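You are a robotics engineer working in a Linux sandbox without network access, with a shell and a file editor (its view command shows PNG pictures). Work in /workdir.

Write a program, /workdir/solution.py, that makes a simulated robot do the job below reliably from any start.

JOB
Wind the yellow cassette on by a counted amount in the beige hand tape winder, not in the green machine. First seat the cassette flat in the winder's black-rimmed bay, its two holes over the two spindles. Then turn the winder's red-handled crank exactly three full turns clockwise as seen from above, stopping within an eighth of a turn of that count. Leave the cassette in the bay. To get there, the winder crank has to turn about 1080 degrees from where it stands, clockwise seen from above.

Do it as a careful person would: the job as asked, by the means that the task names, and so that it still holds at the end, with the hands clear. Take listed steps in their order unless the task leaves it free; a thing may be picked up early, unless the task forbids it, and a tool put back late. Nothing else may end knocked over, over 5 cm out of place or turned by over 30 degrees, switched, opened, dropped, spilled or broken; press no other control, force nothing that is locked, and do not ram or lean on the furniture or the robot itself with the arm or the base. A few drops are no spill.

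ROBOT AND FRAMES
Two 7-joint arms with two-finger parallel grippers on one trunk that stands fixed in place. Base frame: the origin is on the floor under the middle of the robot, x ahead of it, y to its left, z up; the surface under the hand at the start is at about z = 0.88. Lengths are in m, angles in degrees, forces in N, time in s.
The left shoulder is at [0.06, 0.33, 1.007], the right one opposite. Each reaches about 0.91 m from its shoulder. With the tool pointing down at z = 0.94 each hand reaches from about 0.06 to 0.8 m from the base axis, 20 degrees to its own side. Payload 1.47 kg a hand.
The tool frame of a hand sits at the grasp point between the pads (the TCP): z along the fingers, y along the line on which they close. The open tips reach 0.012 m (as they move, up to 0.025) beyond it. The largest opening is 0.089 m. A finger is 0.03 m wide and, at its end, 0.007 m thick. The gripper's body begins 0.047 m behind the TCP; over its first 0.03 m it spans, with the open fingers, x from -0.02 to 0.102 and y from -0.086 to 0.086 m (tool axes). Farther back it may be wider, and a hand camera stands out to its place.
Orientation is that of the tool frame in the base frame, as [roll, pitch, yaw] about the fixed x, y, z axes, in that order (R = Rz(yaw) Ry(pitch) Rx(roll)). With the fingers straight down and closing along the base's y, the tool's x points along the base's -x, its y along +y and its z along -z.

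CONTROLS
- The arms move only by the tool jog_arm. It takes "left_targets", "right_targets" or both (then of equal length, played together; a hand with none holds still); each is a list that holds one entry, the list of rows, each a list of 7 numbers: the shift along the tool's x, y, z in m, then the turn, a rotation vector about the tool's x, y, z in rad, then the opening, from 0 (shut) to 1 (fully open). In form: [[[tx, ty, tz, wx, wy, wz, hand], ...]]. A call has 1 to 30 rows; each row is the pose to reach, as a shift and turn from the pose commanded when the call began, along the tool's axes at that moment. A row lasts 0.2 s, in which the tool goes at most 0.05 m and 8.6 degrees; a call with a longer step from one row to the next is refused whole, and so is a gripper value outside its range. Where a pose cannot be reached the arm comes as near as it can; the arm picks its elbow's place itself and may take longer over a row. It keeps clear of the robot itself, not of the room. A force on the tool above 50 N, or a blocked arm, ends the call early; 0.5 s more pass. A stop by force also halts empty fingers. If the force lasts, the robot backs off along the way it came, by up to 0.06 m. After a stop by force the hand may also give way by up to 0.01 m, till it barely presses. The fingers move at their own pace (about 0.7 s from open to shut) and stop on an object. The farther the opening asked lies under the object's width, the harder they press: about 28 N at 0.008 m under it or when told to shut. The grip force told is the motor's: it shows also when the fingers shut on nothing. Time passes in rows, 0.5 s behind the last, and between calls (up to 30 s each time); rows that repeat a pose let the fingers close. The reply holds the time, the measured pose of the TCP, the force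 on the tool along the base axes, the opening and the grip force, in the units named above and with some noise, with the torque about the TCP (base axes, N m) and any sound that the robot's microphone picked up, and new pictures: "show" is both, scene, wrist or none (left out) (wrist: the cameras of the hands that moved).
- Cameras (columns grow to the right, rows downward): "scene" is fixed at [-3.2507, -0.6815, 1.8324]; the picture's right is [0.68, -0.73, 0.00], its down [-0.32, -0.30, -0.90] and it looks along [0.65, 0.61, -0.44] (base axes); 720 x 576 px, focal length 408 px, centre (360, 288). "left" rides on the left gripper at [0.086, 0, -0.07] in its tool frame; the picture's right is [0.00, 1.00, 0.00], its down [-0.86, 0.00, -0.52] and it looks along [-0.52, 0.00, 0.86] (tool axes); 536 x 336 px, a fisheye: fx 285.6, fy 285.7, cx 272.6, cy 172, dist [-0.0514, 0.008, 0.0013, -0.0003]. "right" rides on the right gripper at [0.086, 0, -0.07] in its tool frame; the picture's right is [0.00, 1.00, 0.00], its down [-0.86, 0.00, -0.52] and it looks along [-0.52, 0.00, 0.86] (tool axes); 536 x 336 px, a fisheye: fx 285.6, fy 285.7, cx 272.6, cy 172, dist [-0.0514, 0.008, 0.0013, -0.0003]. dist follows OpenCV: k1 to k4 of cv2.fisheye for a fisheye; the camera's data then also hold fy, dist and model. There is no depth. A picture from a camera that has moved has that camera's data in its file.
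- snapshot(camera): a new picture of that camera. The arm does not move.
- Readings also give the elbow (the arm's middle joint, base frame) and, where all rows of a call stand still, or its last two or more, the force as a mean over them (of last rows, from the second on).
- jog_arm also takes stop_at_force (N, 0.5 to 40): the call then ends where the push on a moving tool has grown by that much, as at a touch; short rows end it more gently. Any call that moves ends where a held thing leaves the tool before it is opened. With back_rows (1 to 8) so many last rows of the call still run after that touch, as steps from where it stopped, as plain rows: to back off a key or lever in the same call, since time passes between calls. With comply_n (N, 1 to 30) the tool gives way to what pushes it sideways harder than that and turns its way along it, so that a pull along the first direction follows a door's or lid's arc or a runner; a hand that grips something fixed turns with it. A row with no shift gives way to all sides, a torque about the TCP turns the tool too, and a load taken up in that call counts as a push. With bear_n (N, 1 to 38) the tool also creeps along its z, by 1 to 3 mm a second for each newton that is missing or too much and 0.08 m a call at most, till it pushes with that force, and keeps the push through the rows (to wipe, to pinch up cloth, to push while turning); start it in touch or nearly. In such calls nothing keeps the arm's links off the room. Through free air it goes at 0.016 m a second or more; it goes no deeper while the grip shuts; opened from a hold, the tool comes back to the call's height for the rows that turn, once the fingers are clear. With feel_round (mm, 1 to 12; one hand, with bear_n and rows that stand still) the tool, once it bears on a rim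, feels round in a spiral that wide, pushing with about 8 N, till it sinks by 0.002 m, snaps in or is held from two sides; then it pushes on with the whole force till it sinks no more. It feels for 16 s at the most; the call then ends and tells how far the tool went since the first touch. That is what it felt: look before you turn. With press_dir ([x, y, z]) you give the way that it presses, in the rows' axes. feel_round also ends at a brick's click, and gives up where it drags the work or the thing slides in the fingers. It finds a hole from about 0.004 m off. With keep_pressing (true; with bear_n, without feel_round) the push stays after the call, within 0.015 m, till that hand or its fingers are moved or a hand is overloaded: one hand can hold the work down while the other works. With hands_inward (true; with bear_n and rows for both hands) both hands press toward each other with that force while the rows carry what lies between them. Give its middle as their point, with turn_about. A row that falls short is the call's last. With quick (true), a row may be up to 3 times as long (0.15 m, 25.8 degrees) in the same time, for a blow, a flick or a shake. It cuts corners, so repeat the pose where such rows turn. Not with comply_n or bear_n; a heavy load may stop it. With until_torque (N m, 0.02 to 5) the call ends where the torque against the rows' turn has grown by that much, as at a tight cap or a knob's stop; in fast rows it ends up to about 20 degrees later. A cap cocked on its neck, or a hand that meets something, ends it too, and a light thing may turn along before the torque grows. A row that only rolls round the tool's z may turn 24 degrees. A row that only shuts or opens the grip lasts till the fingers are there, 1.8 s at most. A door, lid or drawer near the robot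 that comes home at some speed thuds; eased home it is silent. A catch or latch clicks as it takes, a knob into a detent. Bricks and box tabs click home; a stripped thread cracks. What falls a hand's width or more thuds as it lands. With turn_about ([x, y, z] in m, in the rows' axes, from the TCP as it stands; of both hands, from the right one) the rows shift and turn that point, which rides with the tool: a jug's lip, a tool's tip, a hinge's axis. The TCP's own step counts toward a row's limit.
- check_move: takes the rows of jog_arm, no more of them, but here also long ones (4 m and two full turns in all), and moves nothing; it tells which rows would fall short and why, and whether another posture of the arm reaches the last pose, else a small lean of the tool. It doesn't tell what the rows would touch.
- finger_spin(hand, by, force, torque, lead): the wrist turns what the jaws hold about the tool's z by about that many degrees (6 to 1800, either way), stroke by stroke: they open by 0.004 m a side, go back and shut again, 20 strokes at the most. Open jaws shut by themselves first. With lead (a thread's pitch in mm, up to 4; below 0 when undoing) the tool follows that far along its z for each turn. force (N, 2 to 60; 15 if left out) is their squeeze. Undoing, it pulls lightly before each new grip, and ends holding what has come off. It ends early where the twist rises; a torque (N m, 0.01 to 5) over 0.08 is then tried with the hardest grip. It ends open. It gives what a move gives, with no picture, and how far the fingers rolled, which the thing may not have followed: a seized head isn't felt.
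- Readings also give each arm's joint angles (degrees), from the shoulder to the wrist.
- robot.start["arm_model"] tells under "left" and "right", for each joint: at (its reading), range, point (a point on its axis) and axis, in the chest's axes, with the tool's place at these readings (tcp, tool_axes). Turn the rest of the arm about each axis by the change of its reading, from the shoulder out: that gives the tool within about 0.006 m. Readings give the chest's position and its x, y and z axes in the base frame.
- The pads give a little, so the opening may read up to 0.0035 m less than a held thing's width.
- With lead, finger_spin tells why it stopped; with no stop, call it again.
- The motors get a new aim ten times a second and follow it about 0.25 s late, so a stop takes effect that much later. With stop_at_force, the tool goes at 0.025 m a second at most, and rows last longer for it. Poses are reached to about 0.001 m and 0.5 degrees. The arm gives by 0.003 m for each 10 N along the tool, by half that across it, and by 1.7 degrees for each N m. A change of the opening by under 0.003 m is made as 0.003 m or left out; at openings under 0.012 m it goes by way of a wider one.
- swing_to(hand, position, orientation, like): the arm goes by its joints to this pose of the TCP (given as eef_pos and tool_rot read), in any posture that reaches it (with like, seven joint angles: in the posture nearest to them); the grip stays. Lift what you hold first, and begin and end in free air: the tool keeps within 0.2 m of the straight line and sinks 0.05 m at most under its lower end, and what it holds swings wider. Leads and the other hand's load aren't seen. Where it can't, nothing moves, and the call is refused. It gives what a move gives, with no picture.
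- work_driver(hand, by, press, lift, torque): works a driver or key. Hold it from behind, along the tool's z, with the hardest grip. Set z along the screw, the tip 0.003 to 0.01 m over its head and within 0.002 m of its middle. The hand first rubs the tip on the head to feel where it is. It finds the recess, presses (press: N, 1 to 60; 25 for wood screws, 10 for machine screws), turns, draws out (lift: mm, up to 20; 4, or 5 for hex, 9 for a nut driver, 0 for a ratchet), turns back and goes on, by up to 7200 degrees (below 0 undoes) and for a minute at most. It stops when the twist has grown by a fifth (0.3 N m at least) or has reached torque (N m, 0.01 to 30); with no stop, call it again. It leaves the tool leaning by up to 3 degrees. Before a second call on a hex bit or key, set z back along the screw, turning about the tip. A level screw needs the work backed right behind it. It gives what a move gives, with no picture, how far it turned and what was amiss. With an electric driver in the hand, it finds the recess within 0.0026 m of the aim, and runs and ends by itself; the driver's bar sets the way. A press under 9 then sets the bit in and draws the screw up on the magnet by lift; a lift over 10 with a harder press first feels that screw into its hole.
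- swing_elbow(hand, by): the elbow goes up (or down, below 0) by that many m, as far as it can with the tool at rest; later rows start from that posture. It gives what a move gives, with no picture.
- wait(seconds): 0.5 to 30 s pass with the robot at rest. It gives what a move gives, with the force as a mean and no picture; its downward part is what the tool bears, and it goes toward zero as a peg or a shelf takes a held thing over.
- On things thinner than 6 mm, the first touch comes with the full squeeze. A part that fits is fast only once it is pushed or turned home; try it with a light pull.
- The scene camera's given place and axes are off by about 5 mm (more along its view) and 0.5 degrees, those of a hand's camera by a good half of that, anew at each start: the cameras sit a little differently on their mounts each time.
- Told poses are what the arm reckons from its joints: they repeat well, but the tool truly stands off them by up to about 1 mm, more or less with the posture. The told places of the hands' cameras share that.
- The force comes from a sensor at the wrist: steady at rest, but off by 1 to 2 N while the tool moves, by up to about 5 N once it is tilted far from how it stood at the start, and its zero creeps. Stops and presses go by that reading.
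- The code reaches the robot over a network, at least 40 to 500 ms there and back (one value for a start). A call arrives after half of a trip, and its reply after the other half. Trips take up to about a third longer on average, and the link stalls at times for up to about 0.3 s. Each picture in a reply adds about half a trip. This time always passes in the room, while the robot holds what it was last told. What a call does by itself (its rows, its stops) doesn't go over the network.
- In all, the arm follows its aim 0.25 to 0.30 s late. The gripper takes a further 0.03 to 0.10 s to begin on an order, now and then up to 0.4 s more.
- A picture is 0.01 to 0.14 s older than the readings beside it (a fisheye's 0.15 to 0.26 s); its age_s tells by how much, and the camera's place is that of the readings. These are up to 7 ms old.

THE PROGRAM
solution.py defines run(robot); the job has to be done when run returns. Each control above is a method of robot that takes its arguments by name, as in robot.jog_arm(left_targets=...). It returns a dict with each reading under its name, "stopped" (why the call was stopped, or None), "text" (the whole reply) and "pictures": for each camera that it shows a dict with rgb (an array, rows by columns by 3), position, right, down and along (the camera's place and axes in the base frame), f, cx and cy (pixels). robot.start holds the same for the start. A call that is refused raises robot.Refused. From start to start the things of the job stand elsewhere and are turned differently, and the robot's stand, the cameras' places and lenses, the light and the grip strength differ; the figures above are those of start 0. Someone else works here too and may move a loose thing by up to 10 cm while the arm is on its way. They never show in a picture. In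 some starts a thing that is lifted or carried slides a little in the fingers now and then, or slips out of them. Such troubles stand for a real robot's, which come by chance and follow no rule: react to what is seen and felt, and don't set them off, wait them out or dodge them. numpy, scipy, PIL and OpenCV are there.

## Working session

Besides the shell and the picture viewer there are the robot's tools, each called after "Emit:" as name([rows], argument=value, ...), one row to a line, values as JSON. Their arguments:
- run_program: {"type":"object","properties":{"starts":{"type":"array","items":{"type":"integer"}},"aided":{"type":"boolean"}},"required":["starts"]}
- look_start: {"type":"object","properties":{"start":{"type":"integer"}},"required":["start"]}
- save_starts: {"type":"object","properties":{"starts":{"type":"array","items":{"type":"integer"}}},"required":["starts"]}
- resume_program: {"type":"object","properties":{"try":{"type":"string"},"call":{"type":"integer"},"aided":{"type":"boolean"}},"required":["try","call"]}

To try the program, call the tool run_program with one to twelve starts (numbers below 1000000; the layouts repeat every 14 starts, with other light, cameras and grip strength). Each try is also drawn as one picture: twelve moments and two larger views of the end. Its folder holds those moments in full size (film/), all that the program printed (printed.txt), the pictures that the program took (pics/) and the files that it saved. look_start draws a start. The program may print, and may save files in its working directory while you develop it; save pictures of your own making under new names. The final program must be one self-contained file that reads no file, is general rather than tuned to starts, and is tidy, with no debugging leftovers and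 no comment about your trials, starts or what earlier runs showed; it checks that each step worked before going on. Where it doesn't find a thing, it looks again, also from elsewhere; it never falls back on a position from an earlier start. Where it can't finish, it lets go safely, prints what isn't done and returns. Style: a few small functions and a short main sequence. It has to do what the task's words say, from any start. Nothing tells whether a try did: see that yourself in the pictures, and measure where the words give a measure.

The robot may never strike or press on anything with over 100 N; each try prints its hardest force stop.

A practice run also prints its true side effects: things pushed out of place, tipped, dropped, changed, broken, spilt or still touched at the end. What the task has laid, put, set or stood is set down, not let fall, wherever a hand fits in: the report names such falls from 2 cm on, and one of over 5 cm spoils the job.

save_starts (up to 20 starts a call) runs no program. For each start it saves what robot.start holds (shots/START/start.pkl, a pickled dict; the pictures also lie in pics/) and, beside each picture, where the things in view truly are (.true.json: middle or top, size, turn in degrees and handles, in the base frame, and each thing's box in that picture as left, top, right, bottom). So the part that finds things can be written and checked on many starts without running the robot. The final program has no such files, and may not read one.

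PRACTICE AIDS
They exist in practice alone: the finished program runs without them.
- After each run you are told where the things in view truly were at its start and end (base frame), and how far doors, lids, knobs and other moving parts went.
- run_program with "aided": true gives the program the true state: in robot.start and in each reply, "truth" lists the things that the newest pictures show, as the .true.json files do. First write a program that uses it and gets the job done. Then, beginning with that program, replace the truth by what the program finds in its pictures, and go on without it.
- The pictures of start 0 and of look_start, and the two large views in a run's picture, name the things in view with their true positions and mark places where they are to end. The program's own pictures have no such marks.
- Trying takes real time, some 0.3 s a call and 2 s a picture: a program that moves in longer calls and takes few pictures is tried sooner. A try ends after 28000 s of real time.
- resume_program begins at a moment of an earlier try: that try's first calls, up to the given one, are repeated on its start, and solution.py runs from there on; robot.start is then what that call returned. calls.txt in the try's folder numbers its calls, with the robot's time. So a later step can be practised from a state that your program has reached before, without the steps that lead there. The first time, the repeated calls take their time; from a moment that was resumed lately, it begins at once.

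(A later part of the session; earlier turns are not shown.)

```bash
cd /workdir; cat > base.py <<'EOF'
import numpy as np, pickle
from scipy.spatial.transform import Rotation as Rot

def down(yaw, tilt=0.0):
    """tool pointing down; yaw = direction of the tool's x in the base frame (deg)"""
    return (Rot.from_euler('z', yaw, degrees=True) * Rot.from_euler('x', 180, degrees=True) * Rot.from_euler('y', tilt, degrees=True))

class Arm:
    def __init__(s, robot, side):
        s.robot, s.side = robot, side
        s.take(robot.start); s.grip = 1.0; s.log=[]
    def take(s, r):
        s.r = r
        s.p = np.array(r[s.side+'_eef_pos']); s.R = Rot.from_euler('xyz', r[s.side+'_tool_rot'], degrees=True)
        return r
    def rows(s, poses, grip=None, **kw):
        if grip is not None: s.grip = grip
        rows = [[*s.R.inv().apply(p - s.p), *(s.R.inv()*R).as_rotvec(), s.grip] for p, R in poses]
        return s.take(s.robot.jog_arm(**{s.side+'_targets': [[[float(v) for v in r] for r in rows]]}, **kw))
    def move(s, p, R=None, grip=None, step=0.04, **kw):
        p = np.array(p, float); R = s.R if R is None else R
        w = (s.R.inv()*R).as_rotvec()
        n = int(max(1, np.ceil(np.linalg.norm(p-s.p)/step), np.ceil(np.degrees(np.linalg.norm(w))/8)))
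        poses = [(s.p+(p-s.p)*k/n, s.R*Rot.from_rotvec(w*k/n)) for k in range(1, n+1)]
        while poses:
            r = s.rows(poses[:30], grip, **kw); poses = poses[30:]
        return r
    def look(s, tag=''):
        r = s.take(s.robot.snapshot(camera=s.side))
        s.log.append((tag, r))
        return r['pictures'][s.side]
    def say(s, tag=''):
        r=s.r; k=s.side
        print(tag, 't',r['time_s'], r[k+'_eef_pos'], r[k+'_tool_rot'], 'F',r[k+'_ft_force'], 'T',r[k+'_ft_torque'], 'open',r[k+'_opening'], r[k+'_grasp_force'], 'J',r.get(k+'_joint angles'), r['stopped'])
EOF
cat base.py > solution.py; cat >> solution.py <<'EOF'

def run(robot):
    L = Arm(robot,'left'); Rr = Arm(robot,'right')
    r=Rr.move([0.30,-0.40,1.2]); Rr.say('park'); print(r['text'])
    for tag,p,yaw,tilt in [('bay180',[0.48,0.16,1.0],180,0),('bay180low',[0.48,0.16,0.96],180,0),('crank180',[0.475,0.02,1.02],180,0),
        ('bay90',[0.48,0.16,1.0],90,0),('bay0',[0.48,0.16,1.0],1,0),('bay90',[0.48,0.16,1.0],90,0),('bay180',[0.48,0.16,1.0],180,0),('bay270',[0.48,0.16,1.0],-90,0),('bay180',[0.48,0.16,1.0],180,0),
        ('side',[0.43,0.16,0.97],180,-30),('sidecrank',[0.42,0.02,1.0],180,-30),('cass',[0.228,0.071,0.99],180,0),('cass',[0.228,0.071,0.99],122,0),('cass',[0.228,0.071,0.95],122,0)]:
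        if p[2]>L.p[2]+0.01: L.move([*L.p[:2],p[2]])
        L.move(p,down(yaw,tilt)); L.look(tag); L.say(tag)
    print(L.r['text'])
    L.move([0.3,0.2,1.1])
    pickle.dump(L.log,open('explore.pkl','wb'))
EOF
```

```text
(no output)
```

Emit:
run_program(starts=[0], aided=true)

```text
start 0: the program crashed; ended at 5 s after 3 calls; force stops 0; side effects: none; picture: runs/002_start0/film.png
truly, at the start (base frame, m): cassette middle [0.228, 0.071, 0.886], turned -58.0 degrees; winder bay top [0.48, 0.16, 0.92], turned -90.0 degrees; drive duplicator middle [-2.909, 0.585, 0.891], turned -144.0 degrees; winder crank middle [0.475, 0.005, 0.945], turned to 0.0 degrees (shut 0.0, open 360.0); polisher lid middle [0.457, -0.29, 0.94], turned to -0.0 degrees (shut 0.0, open 100.0); polisher drive hub middle [0.47, -0.29, 0.927], turned to 0.0 degrees (shut 0.0, open 360.0); cassette middle [0.3, -0.199, 0.886], turned 90.0 degrees; polisher crank middle [0.47, -0.464, 0.95], turned to 0.0 degrees (shut 0.0, open 360.0)
truly, at the end (base frame, m): cassette middle [0.228, 0.071, 0.886], turned -58.0 degrees; winder bay top [0.48, 0.16, 0.92], turned -90.0 degrees; drive duplicator middle [-2.909, 0.585, 0.891], turned -144.0 degrees; winder crank middle [0.475, 0.005, 0.945], turned to 0.0 degrees (shut 0.0, open 360.0); winder spindle middle [0.483, 0.181, 0.924], turned to 0.0 degrees (shut 0.0, open 360.0); polisher crank middle [0.47, -0.464, 0.95], turned to 0.0 degrees (shut 0.0, open 360.0); polisher lid middle [0.457, -0.29, 0.94], turned to -0.0 degrees (shut 0.0, open 100.0); badge blank middle [0.48, 0.47, 0.882], turned -90.0 degrees; polisher drive hub middle [0.47, -0.29, 0.927], turned to 0.0 degrees (shut 0.0, open 360.0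); badge blank middle [0.39, 0.47, 0.882], turned -90.0 degrees; cassette middle [0.3, -0.199, 0.886], turned 90.0 degrees
truly, parts that move: winder crank turns from 0 (shut) to 360 (open) degrees: 0 at the start, 0 to 0 on the way, 0 at the end; polisher lid turns from 0 (shut) to 100 (open) degrees: -0 at the start, -0 to -0 on the way, -0 at the end; polisher drive hub turns from 0 (shut) to 360 (open) degrees: 0 at the start, 0 to 0 on the way, 0 at the end; polisher crank turns from 0 (shut) to 360 (open) degrees: 0 at the start, 0 to 0 on the way, 0 at the end; winder spindle turns from 0 (shut) to 360 (open) degrees: 0 at the start, 0 to 0 on the way, 0 at the end
park t 2.1 [0.2989, -0.4, 1.1995] [179.9, 0.0, -179.9] F [-0.1, 0.3, 0.2] T [-0.03, -0.02, -0.01] open 0.0889 0.1 J [56.4, -51.8, -29.4, 107.4, -25.8, 117.9, -155.7] None
time_s: 2.1
left_eef_pos: [0.3593, 0.1552, 1.2075]
left_tool_rot: [180.0, 0.0, -180.0]
left_ft_force: [-0.1, -0.1, -0.1]
left_ft_torque: [0.01, -0.02, 0.0]
left_opening: 0.0889
left_grasp_force: 0.0
left_joint angles: [47.1, -19.6, -12.1, 95.9, -4.1, 103.2, -145.3]
left_elbow: [0.034, 0.374, 1.2999]
right_eef_pos: [0.2989, -0.4, 1.1995]
right_tool_rot: [179.9, 0.0, -179.9]
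right_ft_force: [-0.1, 0.3, 0.2]
right_ft_torque: [-0.03, -0.02, -0.01]
right_opening: 0.0889
right_grasp_force: 0.1
right_joint angles: [56.4, -51.8, -29.4, 107.4, -25.8, 117.9, -155.7]
right_elbow: [-0.0299, -0.512, 1.2239]
right joints allow a turn about the tool's z of: [360.0, -70.0]
chest position: [-0.0001, 0.0001, 1.007]
chest axes: [[1.0, 0.0, 0.0], [0.0, 1.0, -0.0001], [0.0, 0.0001, 1.0]]
Traceback (most recent call last):
  File "solution.py", line 43, in run
    L.move(p,down(yaw,tilt)); L.look(tag); L.say(tag)
                              ~~~~~~^^^^^
  File "solution.py", line 29, in look
    r = s.take(s.robot.snapshot(camera=s.side))
  File "solution.py", line 14, in take
    s.p = np.array(r[s.side+'_eef_pos']); s.R = Rot.from_euler('xyz', r[s.side+'_tool_rot'], degrees=True)
                   ~^^^^^^^^^^^^^^^^^^^
KeyError: 'left_eef_pos'
```

```bash
cd /workdir; python3 - <<'EOF'
for f in ('base.py','solution.py'):
    t=open(f).read()
    t=t.replace("""        r = s.take(s.robot.snapshot(camera=s.side))
        s.log.append((tag, r))""","""        r = s.robot.snapshot(camera=s.side)
        s.log.append((tag, {**s.r, **r}))""")
    t=t.replace("; print(r['text'])","")
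    open(f,'w').write(t)
EOF
```

```text
(no output)
```

Emit:
run_program(starts=[0], aided=true)

```text
start 0: the program ran to its end; ended at 45 s after 32 calls; force stops 0; side effects: blank was pushed out of place; picture: runs/003_start0/film.png
truly, at the start (base frame, m): cassette middle [0.228, 0.071, 0.886], turned -58.0 degrees; winder bay top [0.48, 0.16, 0.92], turned -90.0 degrees; drive duplicator middle [-2.909, 0.585, 0.891], turned -144.0 degrees; winder crank middle [0.475, 0.005, 0.945], turned to 0.0 degrees (shut 0.0, open 360.0); polisher lid middle [0.457, -0.29, 0.94], turned to -0.0 degrees (shut 0.0, open 100.0); polisher drive hub middle [0.47, -0.29, 0.927], turned to 0.0 degrees (shut 0.0, open 360.0); cassette middle [0.3, -0.199, 0.886], turned 90.0 degrees; polisher crank middle [0.47, -0.464, 0.95], turned to 0.0 degrees (shut 0.0, open 360.0)
truly, at the end (base frame, m): cassette middle [0.228, 0.071, 0.886], turned -58.0 degrees; winder bay top [0.48, 0.16, 0.92], turned -90.0 degrees; drive duplicator middle [-2.909, 0.585, 0.891], turned -144.0 degrees; winder crank middle [0.475, 0.005, 0.945], turned to 0.0 degrees (shut 0.0, open 360.0); winder spindle middle [0.483, 0.181, 0.924], turned to 0.0 degrees (shut 0.0, open 360.0); polisher crank middle [0.47, -0.464, 0.95], turned to 0.0 degrees (shut 0.0, open 360.0); polisher lid middle [0.457, -0.29, 0.94], turned to -0.0 degrees (shut 0.0, open 100.0); polisher drive hub middle [0.47, -0.29, 0.927], turned to 0.0 degrees (shut 0.0, open 360.0); badge blank middle [0.39, 0.47, 0.882], turned -90.0 degrees; cassette middle [0.3, -0.199, 0.886], turned 90.0 degrees; badge blank middle [0.48, 0.47, 0.882], turned -90.0 degrees
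truly, parts that move: winder crank turns from 0 (shut) to 360 (open) degrees: 0 at the start, 0 to 0 on the way, 0 at the end; polisher lid turns from 0 (shut) to 100 (open) degrees: -0 at the start, -0 to -0 on the way, -0 at the end; polisher drive hub turns from 0 (shut) to 360 (open) degrees: 0 at the start, 0 to 0 on the way, 0 at the end; polisher crank turns from 0 (shut) to 360 (open) degrees: 0 at the start, 0 to 0 on the way, 0 at the end; winder spindle turns from 0 (shut) to 360 (open) degrees: 0 at the start, 0 to 0 on the way, 0 at the end
.4, 141.2, 105.9, -90.1, 141.6, -175.7] None
bay180 t 21.8 [0.4795, 0.1605, 0.9997] [-179.8, 0.3, 179.9] F [-0.1, -0.2, 0.2] T [0.02, -0.02, 0.01] open 0.0889 0.0 J [-30.2, 99.3, 135.1, 108.7, -84.6, 135.3, -103.2] None
bay270 t 25.6 [0.4803, 0.1598, 0.9994] [179.8, 0.0, -89.8] F [0.0, -0.2, 0.0] T [0.02, 0.0, 0.0] open 0.0889 0.0 J [-32.3, 96.5, 132.4, 108.1, -82.0, 132.3, -13.4] None
bay180 t 29.6 [0.48, 0.1601, 1.0006] [-180.0, 0.0, 179.8] F [-0.2, 0.1, 0.2] T [-0.02, -0.04, 0.01] open 0.0889 0.1 J [-29.9, 99.1, 135.1, 108.1, -84.4, 135.6, -103.3] None
side t 31.8 [0.4297, 0.1568, 0.9742] [179.7, 30.9, 179.6] F [0.4, 0.4, 0.5] T [-0.05, 0.11, -0.03] open 0.0889 0.1 J [-50.2, 98.8, 127.1, 146.8, -97.2, 118.3, -96.6] None
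sidecrank t 35.1 [0.4209, 0.0196, 1.0] [179.7, 29.9, -179.9] F [1.1, 0.2, -0.3] T [-0.05, 0.13, -0.01] open 0.0889 0.1 J [-24.3, 83.8, 121.9, 127.2, -96.4, 117.8, -83.8] None
cass t 37.5 [0.2281, 0.0718, 0.989] [-179.9, 0.3, -179.9] F [-0.1, -0.1, 0.0] T [0.02, -0.02, 0.01] open 0.0889 0.0 J [-23.4, 92.4, 132.2, 135.7, -59.0, 120.0, -60.1] None
cass t 40.5 [0.228, 0.0713, 0.9903] [-179.9, 0.0, 121.6] F [0.1, 0.2, 0.2] T [-0.04, 0.0, 0.0] open 0.0889 0.1 J [-13.8, 101.3, 136.7, 133.9, -62.2, 130.5, -112.7] None
cass t 42.3 [0.2278, 0.071, 0.9791] [179.7, 0.0, 121.7] F [-0.1, 0.0, 0.1] T [-0.01, -0.01, 0.0] open 0.0889 0.0 J [-16.1, 101.1, 134.5, 135.7, -63.1, 128.5, -113.8] stopped in row 2 (left hand): the arm was blocked; the commanded pose is now the measured one
time_s: 42.3
left_eef_pos: [0.2278, 0.071, 0.9791]
left_tool_rot: [179.7, 0.0, 121.7]
left_ft_force: [-0.1, 0.0, 0.1]
left_ft_torque: [-0.01, -0.01, 0.0]
left_opening: 0.0889
left_grasp_force: 0.0
left_joint angles: [-16.1, 101.1, 134.5, 135.7, -63.1, 128.5, -113.8]
left_elbow: [0.3531, 0.376, 0.9871]
right_eef_pos: [0.2992, -0.3999, 1.1999]
right_tool_rot: [-180.0, 0.0, -179.9]
right_ft_force: [-0.1, 0.3, 0.0]
right_ft_torque: [-0.05, -0.02, -0.01]
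right_opening: 0.0889
right_grasp_force: 0.1
right_joint angles: [56.6, -51.7, -29.4, 107.2, -25.9, 118.0, -155.6]
right_elbow: [-0.0289, -0.5119, 1.2251]
left joints allow a turn about the tool's z of: [70.0, -350.0]
the left forearm leant on something, up to 14 N
chest position: [0.0001, 0.0001, 1.0069]
chest axes: [[1.0, 0.0, 0.0002], [0.0, 1.0, 0.0], [-0.0002, 0.0, 1.0]]
hardest press of base, trunk or arm so far: 48 N
stops so far: 2
stopped in row 2 (left hand): the arm was blocked; the commanded pose is now the measured one
```

```bash
cd /workdir; ls runs/003_start0 runs/003_start0/pics | head -60; head -12 runs/003_start0/printed.txt; cat runs/003_start0/calls.txt | head -20
```

```text
runs/003_start0:
calls.txt
explore.pkl
film
film.png
pics
printed.txt
solution.py

runs/003_start0/pics:
000_left.json
000_left.png
000_right.json
000_right.png
000_scene.json
000_scene.png
003_left.json
003_left.png
006_left.json
006_left.png
009_left.json
009_left.png
012_left.json
012_left.png
014_left.json
014_left.png
016_left.json
016_left.png
019_left.json
019_left.png
021_left.json
021_left.png
024_left.json
024_left.png
026_left.json
026_left.png
030_left.json
030_left.png
032_left.json
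032_left.png
035_left.json
035_left.png
037_left.json
037_left.png
park t 2.2 [0.2989, -0.4003, 1.1997] [179.9, 0.0, -179.9] F [0.2, 0.1, 0.0] T [-0.01, 0.02, 0.0] open 0.0889 0.1 J [55.6, -51.4, -29.3, 107.3, -25.5, 117.6, -156.3] None
bay180 t 4.6 [0.4806, 0.1606, 0.9997] [180.0, 0.0, -180.0] F [0.0, 0.1, -0.1] T [-0.03, 0.01, 0.01] open 0.0889 0.0 J [42.9, -4.5, -20.3, 116.2, -1.7, 68.0, -156.7] None
bay180low t 6.2 [0.4797, 0.1595, 0.9611] [180.0, 0.0, -180.0] F [0.2, -0.2, -0.1] T [0.04, 0.01, 0.0] open 0.0889 0.0 J [42.5, -2.9, -20.1, 121.0, -1.1, 61.6, -157.0] None
crank180 t 9.7 [0.4757, 0.0198, 1.0209] [179.9, 0.1, -179.9] F [0.1, 0.0, 0.5] T [0.0, -0.01, 0.0] open 0.0889 0.1 J [47.5, 8.0, -11.6, 98.5, 1.6, 73.6, -144.3] None
bay90 t 15.3 [0.4796, 0.1371, 1.0033] [-179.1, 0.8, 105.5] F [-0.1, -0.5, -0.3] T [0.05, 0.0, 0.01] open 0.0889 0.1 J [-21.1, 103.5, 141.2, 105.9, -90.1, 141.5, -175.8] stopped in row 12 (left hand): the arm was blocked (forearm on something outside); the commanded pose is now the measured one
bay0 t 16.9 [0.4795, 0.1372, 1.0036] [-179.2, 0.8, 105.6] F [0.1, 0.2, 0.0] T [-0.03, 0.01, 0.01] open 0.0889 0.0 J [-21.1, 103.4, 141.2, 105.9, -90.1, 141.6, -175.7] None
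bay90 t 18.4 [0.4795, 0.1372, 1.0036] [-179.2, 0.8, 105.6] F [0.0, 0.2, 0.1] T [-0.03, 0.0, 0.01] open 0.0889 0.0 J [-21.1, 103.4, 141.2, 105.9, -90.1, 141.6, -175.7] None
bay180 t 21.8 [0.4795, 0.1605, 0.9997] [-179.8, 0.3, 179.9] F [-0.1, -0.2, 0.2] T [0.02, -0.02, 0.01] open 0.0889 0.0 J [-30.2, 99.3, 135.1, 108.7, -84.6, 135.3, -103.2] None
bay270 t 25.6 [0.4803, 0.1598, 0.9994] [179.8, 0.0, -89.8] F [0.0, -0.2, 0.0] T [0.02, 0.0, 0.0] open 0.0889 0.0 J [-32.3, 96.5, 132.4, 108.1, -82.0, 132.3, -13.4] None
bay180 t 29.6 [0.48, 0.1601, 1.0006] [-180.0, 0.0, 179.8] F [-0.2, 0.1, 0.2] T [-0.02, -0.04, 0.01] open 0.0889 0.1 J [-29.9, 99.1, 135.1, 108.1, -84.4, 135.6, -103.3] None
side t 31.8 [0.4297, 0.1568, 0.9742] [179.7, 30.9, 179.6] F [0.4, 0.4, 0.5] T [-0.05, 0.11, -0.03] open 0.0889 0.1 J [-50.2, 98.8, 127.1, 146.8, -97.2, 118.3, -96.6] None
sidecrank t 35.1 [0.4209, 0.0196, 1.0] [179.7, 29.9, -179.9] F [1.1, 0.2, -0.3] T [-0.05, 0.13, -0.01] open 0.0889 0.1 J [-24.3, 83.8, 121.9, 127.2, -96.4, 117.8, -83.8] None
1 2.2 s jog_arm
2 4.6 s jog_arm
3 4.9 s snapshot
4 6.2 s jog_arm
5 6.5 s snapshot
6 8.0 s jog_arm
7 9.7 s jog_arm
8 10.0 s snapshot
9 15.3 s jog_arm
10 15.6 s snapshot
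11 16.9 s jog_arm
12 17.2 s snapshot
13 18.4 s jog_arm
14 18.8 s snapshot
15 21.8 s jog_arm
16 22.2 s snapshot
17 25.6 s jog_arm
18 26.1 s snapshot
19 29.6 s jog_arm
20 29.9 s snapshot
```

View /workdir/runs/003_start0/film.png

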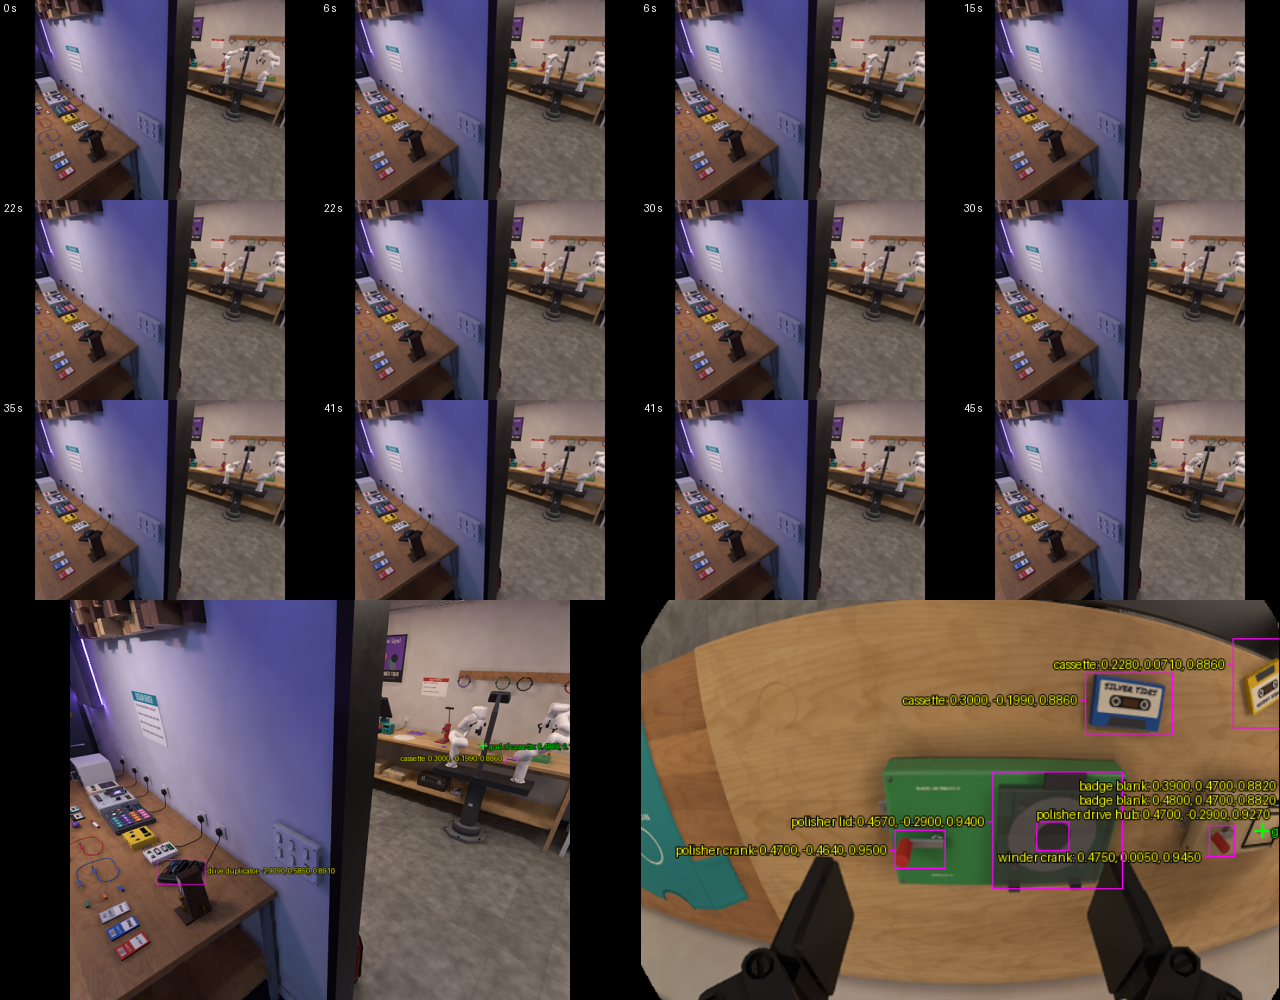

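```bash
cd /workdir; python3 -c "
import pickle,cv2,numpy as np
L=pickle.load(open('runs/003_start0/explore.pkl','rb'))
ims=[]
for i in (0,1,2,7,9,10,11,13):
    tag,r=L[i]
    im=r['pictures']['left']['rgb'][:,:,::-1].copy()
    cv2.putText(im,f'{i} {tag}',(5,25),0,.7,(255,255,255),2); ims.append(im)
cv2.imwrite('tmp/a.png',np.vstack([np.hstack(ims[i:i+2]) for i in range(0,8,2)]))
print(L[0][1].keys())
"
```

```text
dict_keys(['stopped', 'text', 'time_s', 'left_eef_pos', 'left_tool_rot', 'left_ft_force', 'left_ft_torque', 'left_opening', 'left_grasp_force', 'left_joint angles', 'left_elbow', 'right_eef_pos', 'right_tool_rot', 'right_ft_force', 'right_ft_torque', 'right_opening', 'right_grasp_force', 'right_joint angles', 'right_elbow', "left joints allow a turn about the tool's z of", 'chest position', 'chest axes', 'truth', 'pictures', 'taken'])
```

View /workdir/tmp/a.png

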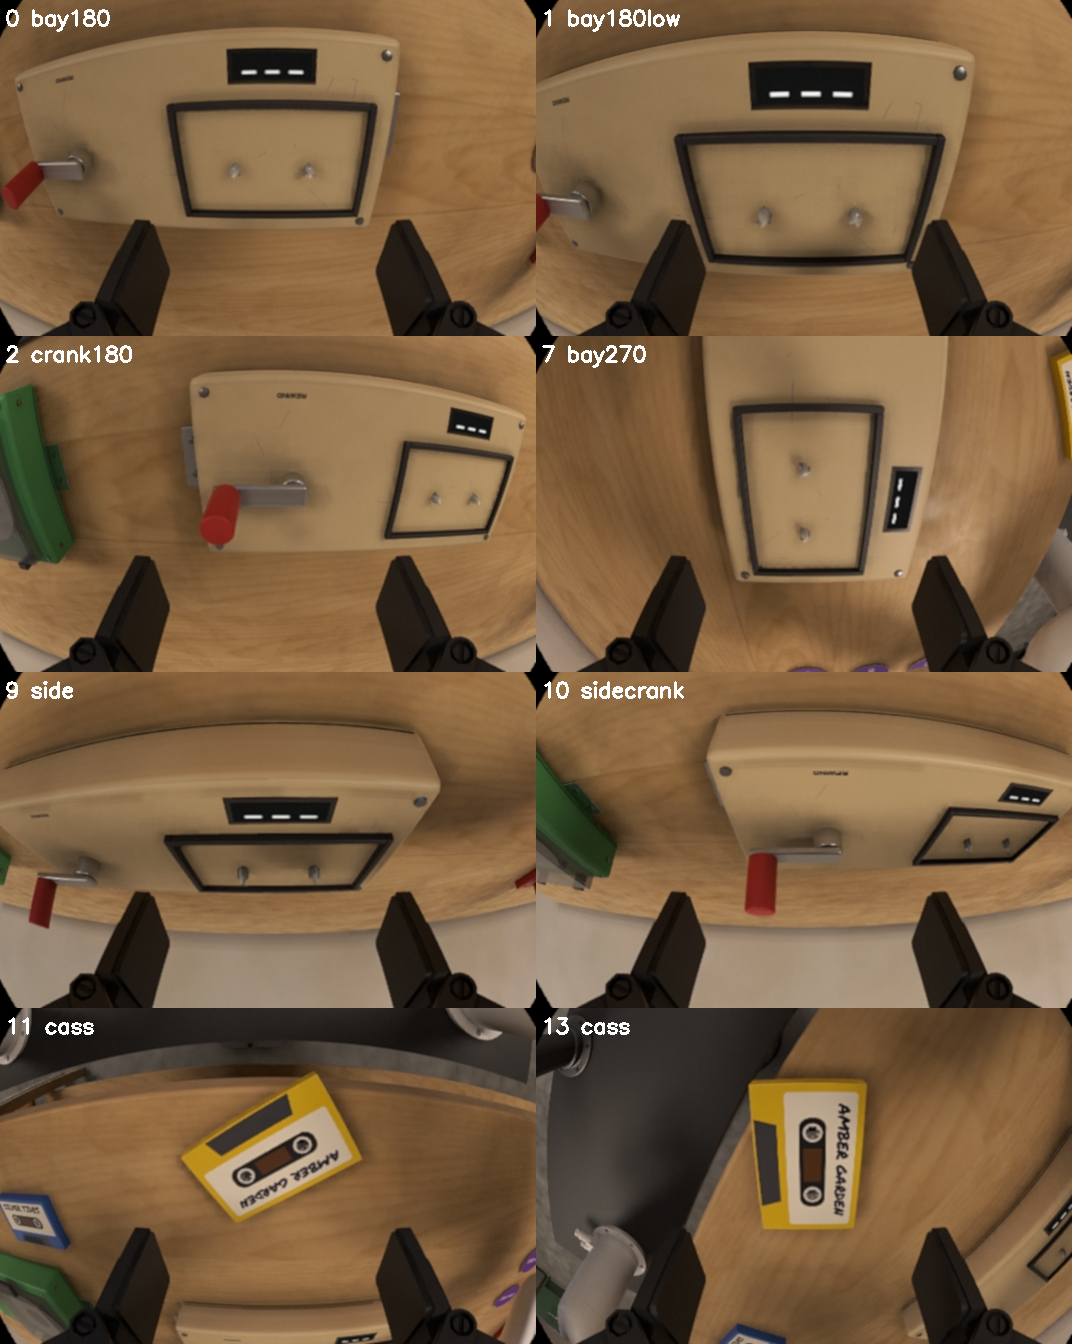

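```bash
cd /workdir; cat > cam.py <<'EOF'
import numpy as np, cv2
def project(c,P):
    d=np.asarray(P,float)-c['position']
    x,y,z=d@c['right'],d@c['down'],d@c['along']
    r=np.hypot(x,y)+1e-12; t=np.arctan2(r,z); k=c['dist']
    td=t*(1+k[0]*t**2+k[1]*t**4+k[2]*t**6+k[3]*t**8)
    return np.stack([c['cx']+c['f']*td*x/r,c['cy']+c['fy']*td*y/r],-1)
def rays(c,uv):
    uv=np.asarray(uv,float); a=(uv[...,0]-c['cx'])/c['f']; b=(uv[...,1]-c['cy'])/c['fy']
    td=np.hypot(a,b)+1e-12; t=td.copy(); k=c['dist']
    for _ in range(8): t=td/(1+k[0]*t**2+k[1]*t**4+k[2]*t**6+k[3]*t**8)
    s=np.sin(t)/td
    return (s*a)[...,None]*c['right']+(s*b)[...,None]*c['down']+np.cos(t)[...,None]*c['along']
def onplane(c,uv,z):
    d=rays(c,uv); return c['position']+d*((z-c['position'][2])/d[...,2])[...,None]
def top(c,ctr,z,yaw=0,size=(0.14,0.1),res=0.0002):
    u=np.arange(-size[0]/2,size[0]/2,res); v=np.arange(-size[1]/2,size[1]/2,res)
    U,V=np.meshgrid(u,-v); a=np.radians(yaw)
    P=np.stack([ctr[0]+U*np.cos(a)-V*np.sin(a),ctr[1]+U*np.sin(a)+V*np.cos(a),np.full_like(U,z)],-1)
    m=project(c,P).astype(np.float32)
    return cv2.remap(c['rgb'],m[...,0],m[...,1],cv2.INTER_CUBIC)
def grid(im,res=0.0002,step=0.01):
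    im=im.copy(); h,w=im.shape[:2]; s=int(round(step/res))
    for x in range(w//2%s,w,s):
        for y in range(h//2%s,h,s): cv2.drawMarker(im,(x,y),(0,255,255) if (x,y)!=(w//2,h//2) else (255,0,0),cv2.MARKER_CROSS,5,1)
    return im
EOF
python3 -c "
import pickle,cv2,numpy as np
from cam import *
L=pickle.load(open('runs/003_start0/explore.pkl','rb'))
P=[r['pictures']['left'] for t,r in L]
print(L[0][1]['taken'], L[0][1]['text'], P[0].keys())
ims=[grid(top(P[1],(0.48,0.16),0.924,-90)),grid(top(P[7],(0.48,0.16),0.924,-90)),grid(top(P[11],(0.228,0.071),0.892,-58)),grid(top(P[13],(0.228,0.071),0.892,-58))]
cv2.imwrite('tmp/a.png',np.vstack([np.hstack(ims[i:i+2]) for i in range(0,4,2)])[:,:,::-1])
"
```

```text
 taken dict_keys(['position', 'right', 'down', 'along', 'f', 'cx', 'cy', 'fy', 'dist', 'model', 'age_s', 'rgb'])
```

View /workdir/tmp/a.png

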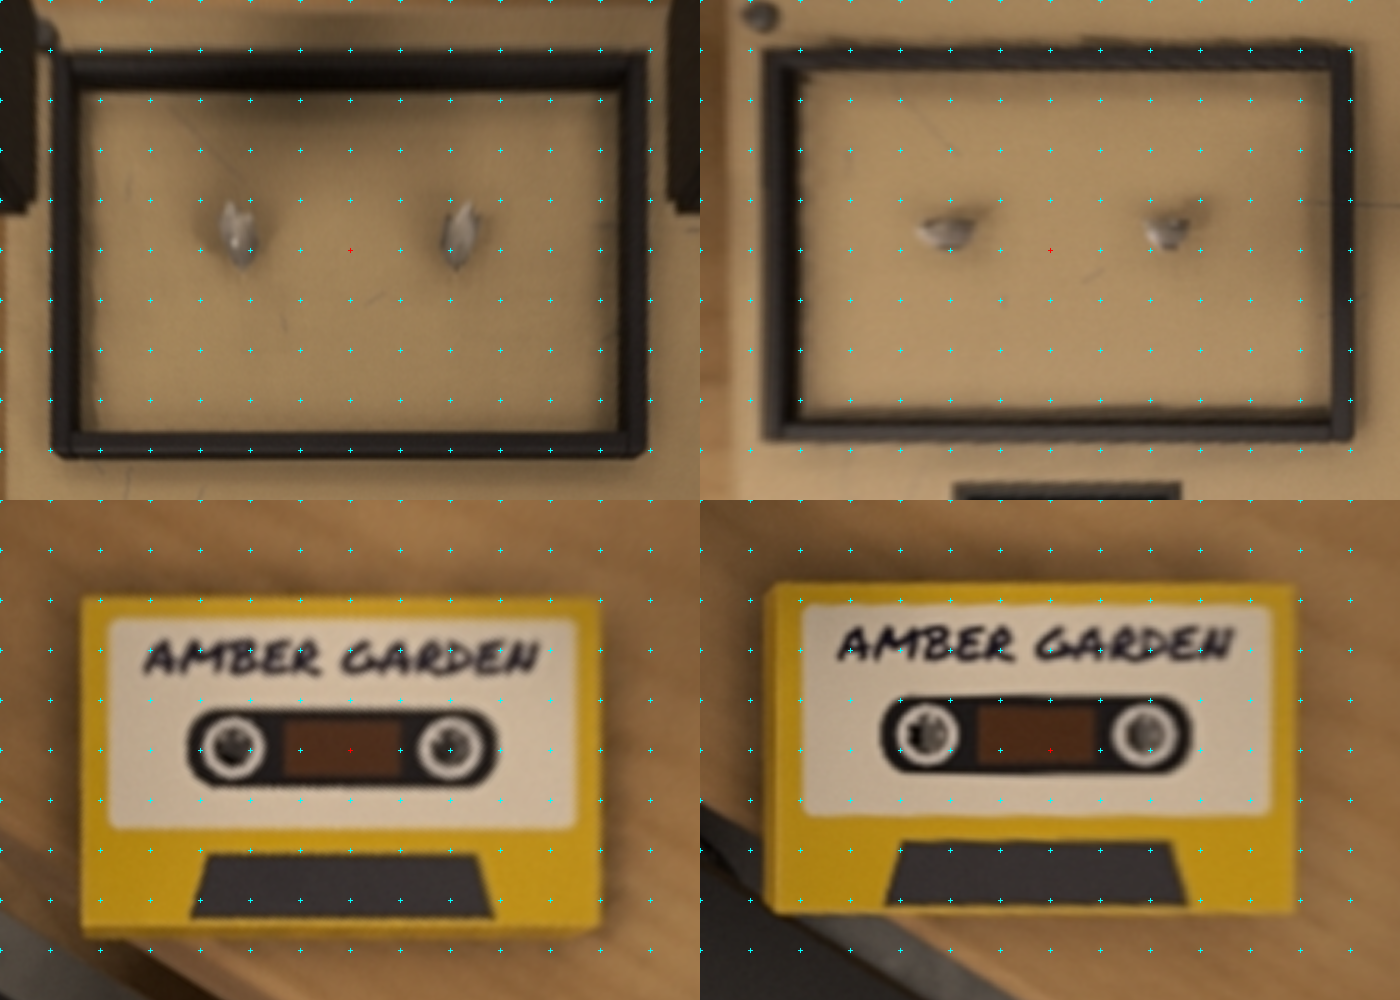

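```bash
cd /workdir; cat base.py > solution.py; cat >> solution.py <<'EOF'

def touch(L,xy,z0,z1,grip,tag,yaw=270):
    L.move([*L.p[:2],max(L.p[2],z0+0.015)],grip=L.grip)
    L.move([*xy,L.p[2]],down(yaw),grip=grip)
    L.move([*xy,z0]); 
    n=int((z0-z1)/0.0007)
    L.rows([(np.array([*xy,z0-0.0007*k]),down(yaw)) for k in range(1,min(n,30)+1)],stop_at_force=2.5)
    L.say(tag)
    L.take(L.robot.wait(seconds=0.5)); L.say('   after')
def run(robot):
    L = Arm(robot,'left'); Rr = Arm(robot,'right')
    r=Rr.move([0.38,-0.30,1.2]); Rr.say('park')
    L.move([0.33,0.25,1.0],down(270))
    for g in (1.0,0.9,0.82,0.72,0.5,0.17,0.0):
        touch(L,(0.33,0.25),0.91,0.885,g,f'table {g}')
    L.move([0.33,0.25,1.0])
    touch(L,(0.46,0.16),0.96,0.935,0,'floor')
    touch(L,(0.444,0.16),0.96,0.935,0,'rim')
    touch(L,(0.483,0.181),0.965,0.935,0,'spindle')
    L.move([*L.p[:2],1.03])
    touch(L,(0.475,-0.008),1.01,0.985,0,'handle')
    L.move([*L.p[:2],1.03],grip=0.5)
    L.look('handle')
    L.move([0.475,-0.008,0.975]); L.look('handle')
    L.rows([(L.p,L.R)]*5,grip=0.1); L.say('grip'); L.look('grip')
    for q in range(8):
        a=-np.pi/2-np.radians(q*45+np.arange(1,4)*15)
        L.rows([(np.array([0.475+0.04*np.cos(t),0.032+0.04*np.sin(t),0.975]),down(270)) for t in a]); L.say(f'turn {q}')
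        if q%4==3: L.look('turn')
    print(L.r['text'])
    L.rows([(L.p,L.R)]*4,grip=0.5)
    L.move([*L.p[:2],1.05]); L.look('end')
    pickle.dump(L.log,open('explore.pkl','wb'))
EOF
```

```text
(no output)
```

Emit:
run_program(starts=[0], aided=true)

```text
start 0: the program ran to its end; ended at 139 s after 78 calls; force stops 0; side effects: none; picture: runs/004_start0/film.png
truly, at the start (base frame, m): cassette middle [0.228, 0.071, 0.886], turned -58.0 degrees; winder bay top [0.48, 0.16, 0.92], turned -90.0 degrees; drive duplicator middle [-2.909, 0.585, 0.891], turned -144.0 degrees; winder crank middle [0.475, 0.005, 0.945], turned to 0.0 degrees (shut 0.0, open 360.0); polisher lid middle [0.457, -0.29, 0.94], turned to -0.0 degrees (shut 0.0, open 100.0); polisher drive hub middle [0.47, -0.29, 0.927], turned to 0.0 degrees (shut 0.0, open 360.0); cassette middle [0.3, -0.199, 0.886], turned 90.0 degrees; polisher crank middle [0.47, -0.464, 0.95], turned to 0.0 degrees (shut 0.0, open 360.0)
truly, at the end (base frame, m): cassette middle [0.228, 0.071, 0.886], turned -58.0 degrees; winder bay top [0.48, 0.16, 0.92], turned -90.0 degrees; drive duplicator middle [-2.909, 0.585, 0.891], turned -144.0 degrees; winder crank middle [0.474, 0.005, 0.945], turned to 362.8 degrees (shut 0.0, open 360.0); polisher lid middle [0.457, -0.29, 0.94], turned to -0.0 degrees (shut 0.0, open 100.0); polisher drive hub middle [0.47, -0.29, 0.927], turned to 0.0 degrees (shut 0.0, open 360.0); cassette middle [0.3, -0.199, 0.886], turned 90.0 degrees; polisher crank middle [0.47, -0.464, 0.95], turned to 0.0 degrees (shut 0.0, open 360.0)
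truly, parts that move: winder crank turns from 0 (shut) to 360 (open) degrees: 0 at the start, -0.2 to 362.8 on the way, 362.8 at the end; polisher lid turns from 0 (shut) to 100 (open) degrees: -0 at the start, -0 to -0 on the way, -0 at the end; polisher drive hub turns from 0 (shut) to 360 (open) degrees: 0 at the start, 0 to 0 on the way, 0 at the end; polisher crank turns from 0 (shut) to 360 (open) degrees: 0 at the start, 0 to 0 on the way, 0 at the end; badge press ram slides from 0 (shut) to 78 (open) mm: -0 at the start, -0 to -0 on the way, -0 at the end; winder spindle turns from 0 (shut) to 360 (open) degrees: -0.2 at the start, -0.2 to 362.8 on the way, 362.8 at the end
e tool got
   after t 114.8 [0.4743, -0.0085, 0.9966] [-180.0, 0.0, -90.0] F [-0.3, 0.5, 0.3] T [-0.06, -0.03, 0.01] open 0.0 21.4 J [32.5, 11.6, 7.5, 97.7, -1.6, 70.7, -49.6] None
grip t 120.5 [0.4747, -0.0082, 0.9761] [-180.0, 0.0, -90.0] F [-1.0, 0.5, -0.1] T [-0.12, -0.23, 0.02] open 0.0178 25.9 J [32.2, 12.3, 7.8, 100.3, -1.8, 67.5, -49.5] None
turn 0 t 122.5 [0.4493, 0.0034, 0.9764] [-179.6, -0.2, -90.3] F [5.3, -2.0, 0.1] T [-0.1, -0.13, -0.2] open 0.0175 26.1 J [32.2, 6.7, 8.3, 107.5, -1.2, 65.4, -49.4] None
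turn 1 t 124.0 [0.4355, 0.0298, 0.9764] [-179.9, -0.3, -90.2] F [7.3, -5.5, 0.2] T [-0.19, -0.25, -0.22] open 0.0175 26.6 J [31.0, 1.6, 7.6, 113.6, 0.0, 64.6, -51.5] None
turn 2 t 125.5 [0.4403, 0.0587, 0.9763] [179.3, -0.3, -90.5] F [-6.4, -2.9, 4.7] T [-0.3, 0.0, -0.25] open 0.0175 26.3 J [29.1, -0.4, 6.1, 115.8, 0.7, 65.0, -55.7] None
turn 3 t 127.0 [0.4761, 0.0775, 0.9747] [179.8, 0.6, -89.5] F [-6.0, 4.6, 7.3] T [-0.06, 0.1, -0.25] open 0.0178 26.8 J [27.2, 3.5, 4.4, 111.5, -0.8, 65.5, -57.7] None
turn 4 t 129.0 [0.504, 0.0602, 0.9744] [-180.0, 0.4, -90.0] F [-6.7, 4.0, 5.6] T [-0.01, 0.14, -0.25] open 0.0175 26.6 J [27.2, 9.5, 4.6, 104.2, -1.1, 66.6, -57.9] None
turn 5 t 130.5 [0.5148, 0.0346, 0.9738] [179.9, 0.3, -89.9] F [-6.0, 6.9, 3.1] T [0.13, 0.11, -0.25] open 0.0178 26.4 J [28.3, 13.9, 5.4, 98.4, -1.6, 68.0, -55.8] None
turn 6 t 131.9 [0.5099, 0.0054, 0.9739] [-179.6, 0.0, -89.7] F [5.9, 4.2, -0.3] T [0.1, -0.05, -0.27] open 0.0175 26.0 J [30.3, 15.8, 6.4, 95.9, -2.1, 68.0, -52.4] None
turn 7 t 133.5 [0.4733, -0.0132, 0.975] [-179.7, -0.7, -90.4] F [6.7, -3.7, -0.2] T [-0.04, -0.04, -0.25] open 0.0178 26.5 J [32.1, 12.1, 8.2, 100.9, -1.5, 66.4, -49.7] None
time_s: 133.5
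left_eef_pos: [0.4733, -0.0132, 0.975]
left_tool_rot: [-179.7, -0.7, -90.4]
left_ft_force: [6.7, -3.7, -0.2]
left_ft_torque: [-0.04, -0.04, -0.25]
left_opening: 0.0178
left_grasp_force: 26.5
left_joint angles: [32.1, 12.1, 8.2, 100.9, -1.5, 66.4, -49.7]
left_elbow: [0.151, 0.264, 1.2831]
right_eef_pos: [0.3799, -0.2995, 1.1998]
right_tool_rot: [-180.0, 0.0, -179.9]
right_ft_force: [-0.2, 0.1, 0.1]
right_ft_torque: [-0.01, -0.01, -0.02]
right_opening: 0.0889
right_grasp_force: 0.0
right_joint angles: [60.3, -32.3, -33.1, 100.5, -17.7, 106.6, -153.8]
right_elbow: [0.0261, -0.448, 1.2779]
left joints allow a turn about the tool's z of: [130.0, -230.0]
chest position: [0.0001, -0.0001, 1.007]
chest axes: [[1.0, 0.0, -0.0002], [0.0, 1.0, 0.0001], [0.0002, -0.0001, 1.0]]
```

```bash
cd /workdir; d=$(ls -d runs/* | tail -1); echo $d; sed -e 's/ J \[[^]]*\]//' $d/printed.txt | cut -c1-200 | head -34
```

```text
runs/004_start0
park t 2.3 [0.3797, -0.2993, 1.1999] [-180.0, 0.0, -179.9] F [-0.1, 0.1, 0.0] T [0.0, -0.04, -0.01] open 0.0889 0.1 None
table 1.0 t 15.4 [0.3298, 0.2506, 0.8926] [180.0, -0.1, -90.2] F [0.2, 0.1, 0.2] T [-0.01, 0.03, 0.01] open 0.0889 0.0 stopped in row 26 (left hand): the force on the tool changed by as much as was as
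   after t 16.7 [0.3299, 0.2506, 0.8926] [180.0, -0.1, -90.2] F [0.2, 0.2, 0.2] T [-0.03, 0.03, 0.01] open 0.0889 0.0 None
table 0.9 t 25.6 [0.3303, 0.2495, 0.896] [-179.9, -0.1, -90.3] F [0.1, 0.1, 0.3] T [0.01, 0.02, 0.0] open 0.0801 0.4 stopped in row 24 (left hand): the force on the tool changed by as much as was aske
   after t 26.9 [0.3303, 0.2495, 0.896] [-179.9, -0.1, -90.3] F [-0.1, 0.2, 0.1] T [0.01, 0.01, 0.0] open 0.0801 0.0 None
table 0.82 t 35.8 [0.3307, 0.2499, 0.898] [-179.9, -0.1, -89.7] F [-0.3, 0.0, 1.0] T [0.02, -0.02, 0.0] open 0.0731 0.4 stopped in row 21 (left hand): the force on the tool changed by as much as was a
   after t 37.1 [0.3307, 0.2499, 0.8981] [-179.8, -0.1, -89.7] F [-0.6, 0.1, 0.7] T [0.01, -0.03, 0.0] open 0.0731 0.4 None
table 0.72 t 45.1 [0.3303, 0.2502, 0.9006] [-179.9, -0.1, -90.2] F [0.1, 0.4, 0.9] T [-0.02, 0.03, -0.01] open 0.064 0.5 stopped in row 17 (left hand): the force on the tool changed by as much as was 
   after t 46.5 [0.3303, 0.2502, 0.9006] [-179.8, -0.1, -90.2] F [-0.2, 0.4, 0.6] T [-0.02, 0.03, 0.0] open 0.064 0.2 None
table 0.5 t 52.7 [0.3298, 0.2496, 0.9038] [179.9, 0.2, -89.7] F [-0.2, 0.3, 0.6] T [-0.04, -0.02, 0.0] open 0.0448 0.0 stopped in row 11 (left hand): the force on the tool changed by as much as was as
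   after t 54.0 [0.3299, 0.2496, 0.9038] [179.9, 0.2, -89.7] F [-0.3, 0.2, 0.6] T [-0.04, -0.03, 0.0] open 0.0448 0.1 None
table 0.17 t 60.5 [0.3305, 0.2501, 0.9056] [-179.8, -0.1, -90.2] F [-0.1, 0.1, 0.6] T [-0.03, 0.01, 0.0] open 0.0147 0.2 stopped in row 9 (left hand): the force on the tool changed by as much as was a
   after t 61.9 [0.3306, 0.2501, 0.9056] [-179.8, -0.1, -90.2] F [0.0, 0.2, 0.3] T [-0.04, 0.0, 0.0] open 0.0147 0.0 None
table 0.0 t 68.0 [0.3301, 0.2496, 0.9046] [180.0, -0.1, -89.7] F [-0.2, 0.3, 0.5] T [-0.04, -0.02, 0.01] open 0.0 22.9 stopped in row 10 (left hand): the force on the tool changed by as much as was as
   after t 69.5 [0.3301, 0.2496, 0.9046] [180.0, -0.1, -89.7] F [0.1, 0.3, 0.3] T [-0.04, 0.01, 0.01] open 0.0 23.3 None
floor t 82.7 [0.4589, 0.16, 0.9445] [179.9, -0.1, -90.2] F [-0.8, 0.1, 0.9] T [0.01, -0.07, 0.01] open 0.0 22.7 stopped in row 26 (left hand): the force on the tool changed by as much as was asked; th
   after t 84.0 [0.459, 0.16, 0.9445] [180.0, -0.1, -90.2] F [-0.5, 0.0, 0.3] T [0.01, -0.06, 0.0] open 0.0 21.9 None
rim t 92.3 [0.4441, 0.1601, 0.9494] [179.9, 0.1, -90.2] F [-0.3, 0.4, 1.0] T [-0.04, 0.0, 0.01] open 0.0 22.0 stopped in row 20 (left hand): the force on the tool changed by as much as was asked; the 
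   after t 93.6 [0.4442, 0.16, 0.9494] [179.9, 0.1, -90.2] F [0.0, 0.1, 0.4] T [-0.03, 0.0, 0.01] open 0.0 22.4 None
spindle t 101.5 [0.4829, 0.1806, 0.9556] [-179.8, -0.2, -89.9] F [0.0, 0.0, 0.6] T [0.0, 0.03, 0.01] open 0.0 22.6 stopped in row 17 (left hand): the force on the tool changed by as much as was asked;
   after t 102.8 [0.4831, 0.1805, 0.9556] [-179.7, -0.2, -89.9] F [0.1, 0.1, 0.2] T [-0.02, 0.01, 0.01] open 0.0 22.4 None
handle t 113.5 [0.4742, -0.0084, 0.9966] [-180.0, 0.1, -90.0] F [-0.2, 0.4, 0.6] T [-0.05, -0.04, 0.01] open 0.0 22.3 stopped in row 22 (left hand): the force on the tool changed by as much as was ask
   after t 114.8 [0.4743, -0.0085, 0.9966] [-180.0, 0.0, -90.0] F [-0.3, 0.5, 0.3] T [-0.06, -0.03, 0.01] open 0.0 21.4 None
grip t 120.5 [0.4747, -0.0082, 0.9761] [-180.0, 0.0, -90.0] F [-1.0, 0.5, -0.1] T [-0.12, -0.23, 0.02] open 0.0178 25.9 None
turn 0 t 122.5 [0.4493, 0.0034, 0.9764] [-179.6, -0.2, -90.3] F [5.3, -2.0, 0.1] T [-0.1, -0.13, -0.2] open 0.0175 26.1 None
turn 1 t 124.0 [0.4355, 0.0298, 0.9764] [-179.9, -0.3, -90.2] F [7.3, -5.5, 0.2] T [-0.19, -0.25, -0.22] open 0.0175 26.6 None
turn 2 t 125.5 [0.4403, 0.0587, 0.9763] [179.3, -0.3, -90.5] F [-6.4, -2.9, 4.7] T [-0.3, 0.0, -0.25] open 0.0175 26.3 None
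turn 3 t 127.0 [0.4761, 0.0775, 0.9747] [179.8, 0.6, -89.5] F [-6.0, 4.6, 7.3] T [-0.06, 0.1, -0.25] open 0.0178 26.8 None
turn 4 t 129.0 [0.504, 0.0602, 0.9744] [-180.0, 0.4, -90.0] F [-6.7, 4.0, 5.6] T [-0.01, 0.14, -0.25] open 0.0175 26.6 None
turn 5 t 130.5 [0.5148, 0.0346, 0.9738] [179.9, 0.3, -89.9] F [-6.0, 6.9, 3.1] T [0.13, 0.11, -0.25] open 0.0178 26.4 None
turn 6 t 131.9 [0.5099, 0.0054, 0.9739] [-179.6, 0.0, -89.7] F [5.9, 4.2, -0.3] T [0.1, -0.05, -0.27] open 0.0175 26.0 None
turn 7 t 133.5 [0.4733, -0.0132, 0.975] [-179.7, -0.7, -90.4] F [6.7, -3.7, -0.2] T [-0.04, -0.04, -0.25] open 0.0178 26.5 None
time_s: 133.5
left_eef_pos: [0.4733, -0.0132, 0.975]
```

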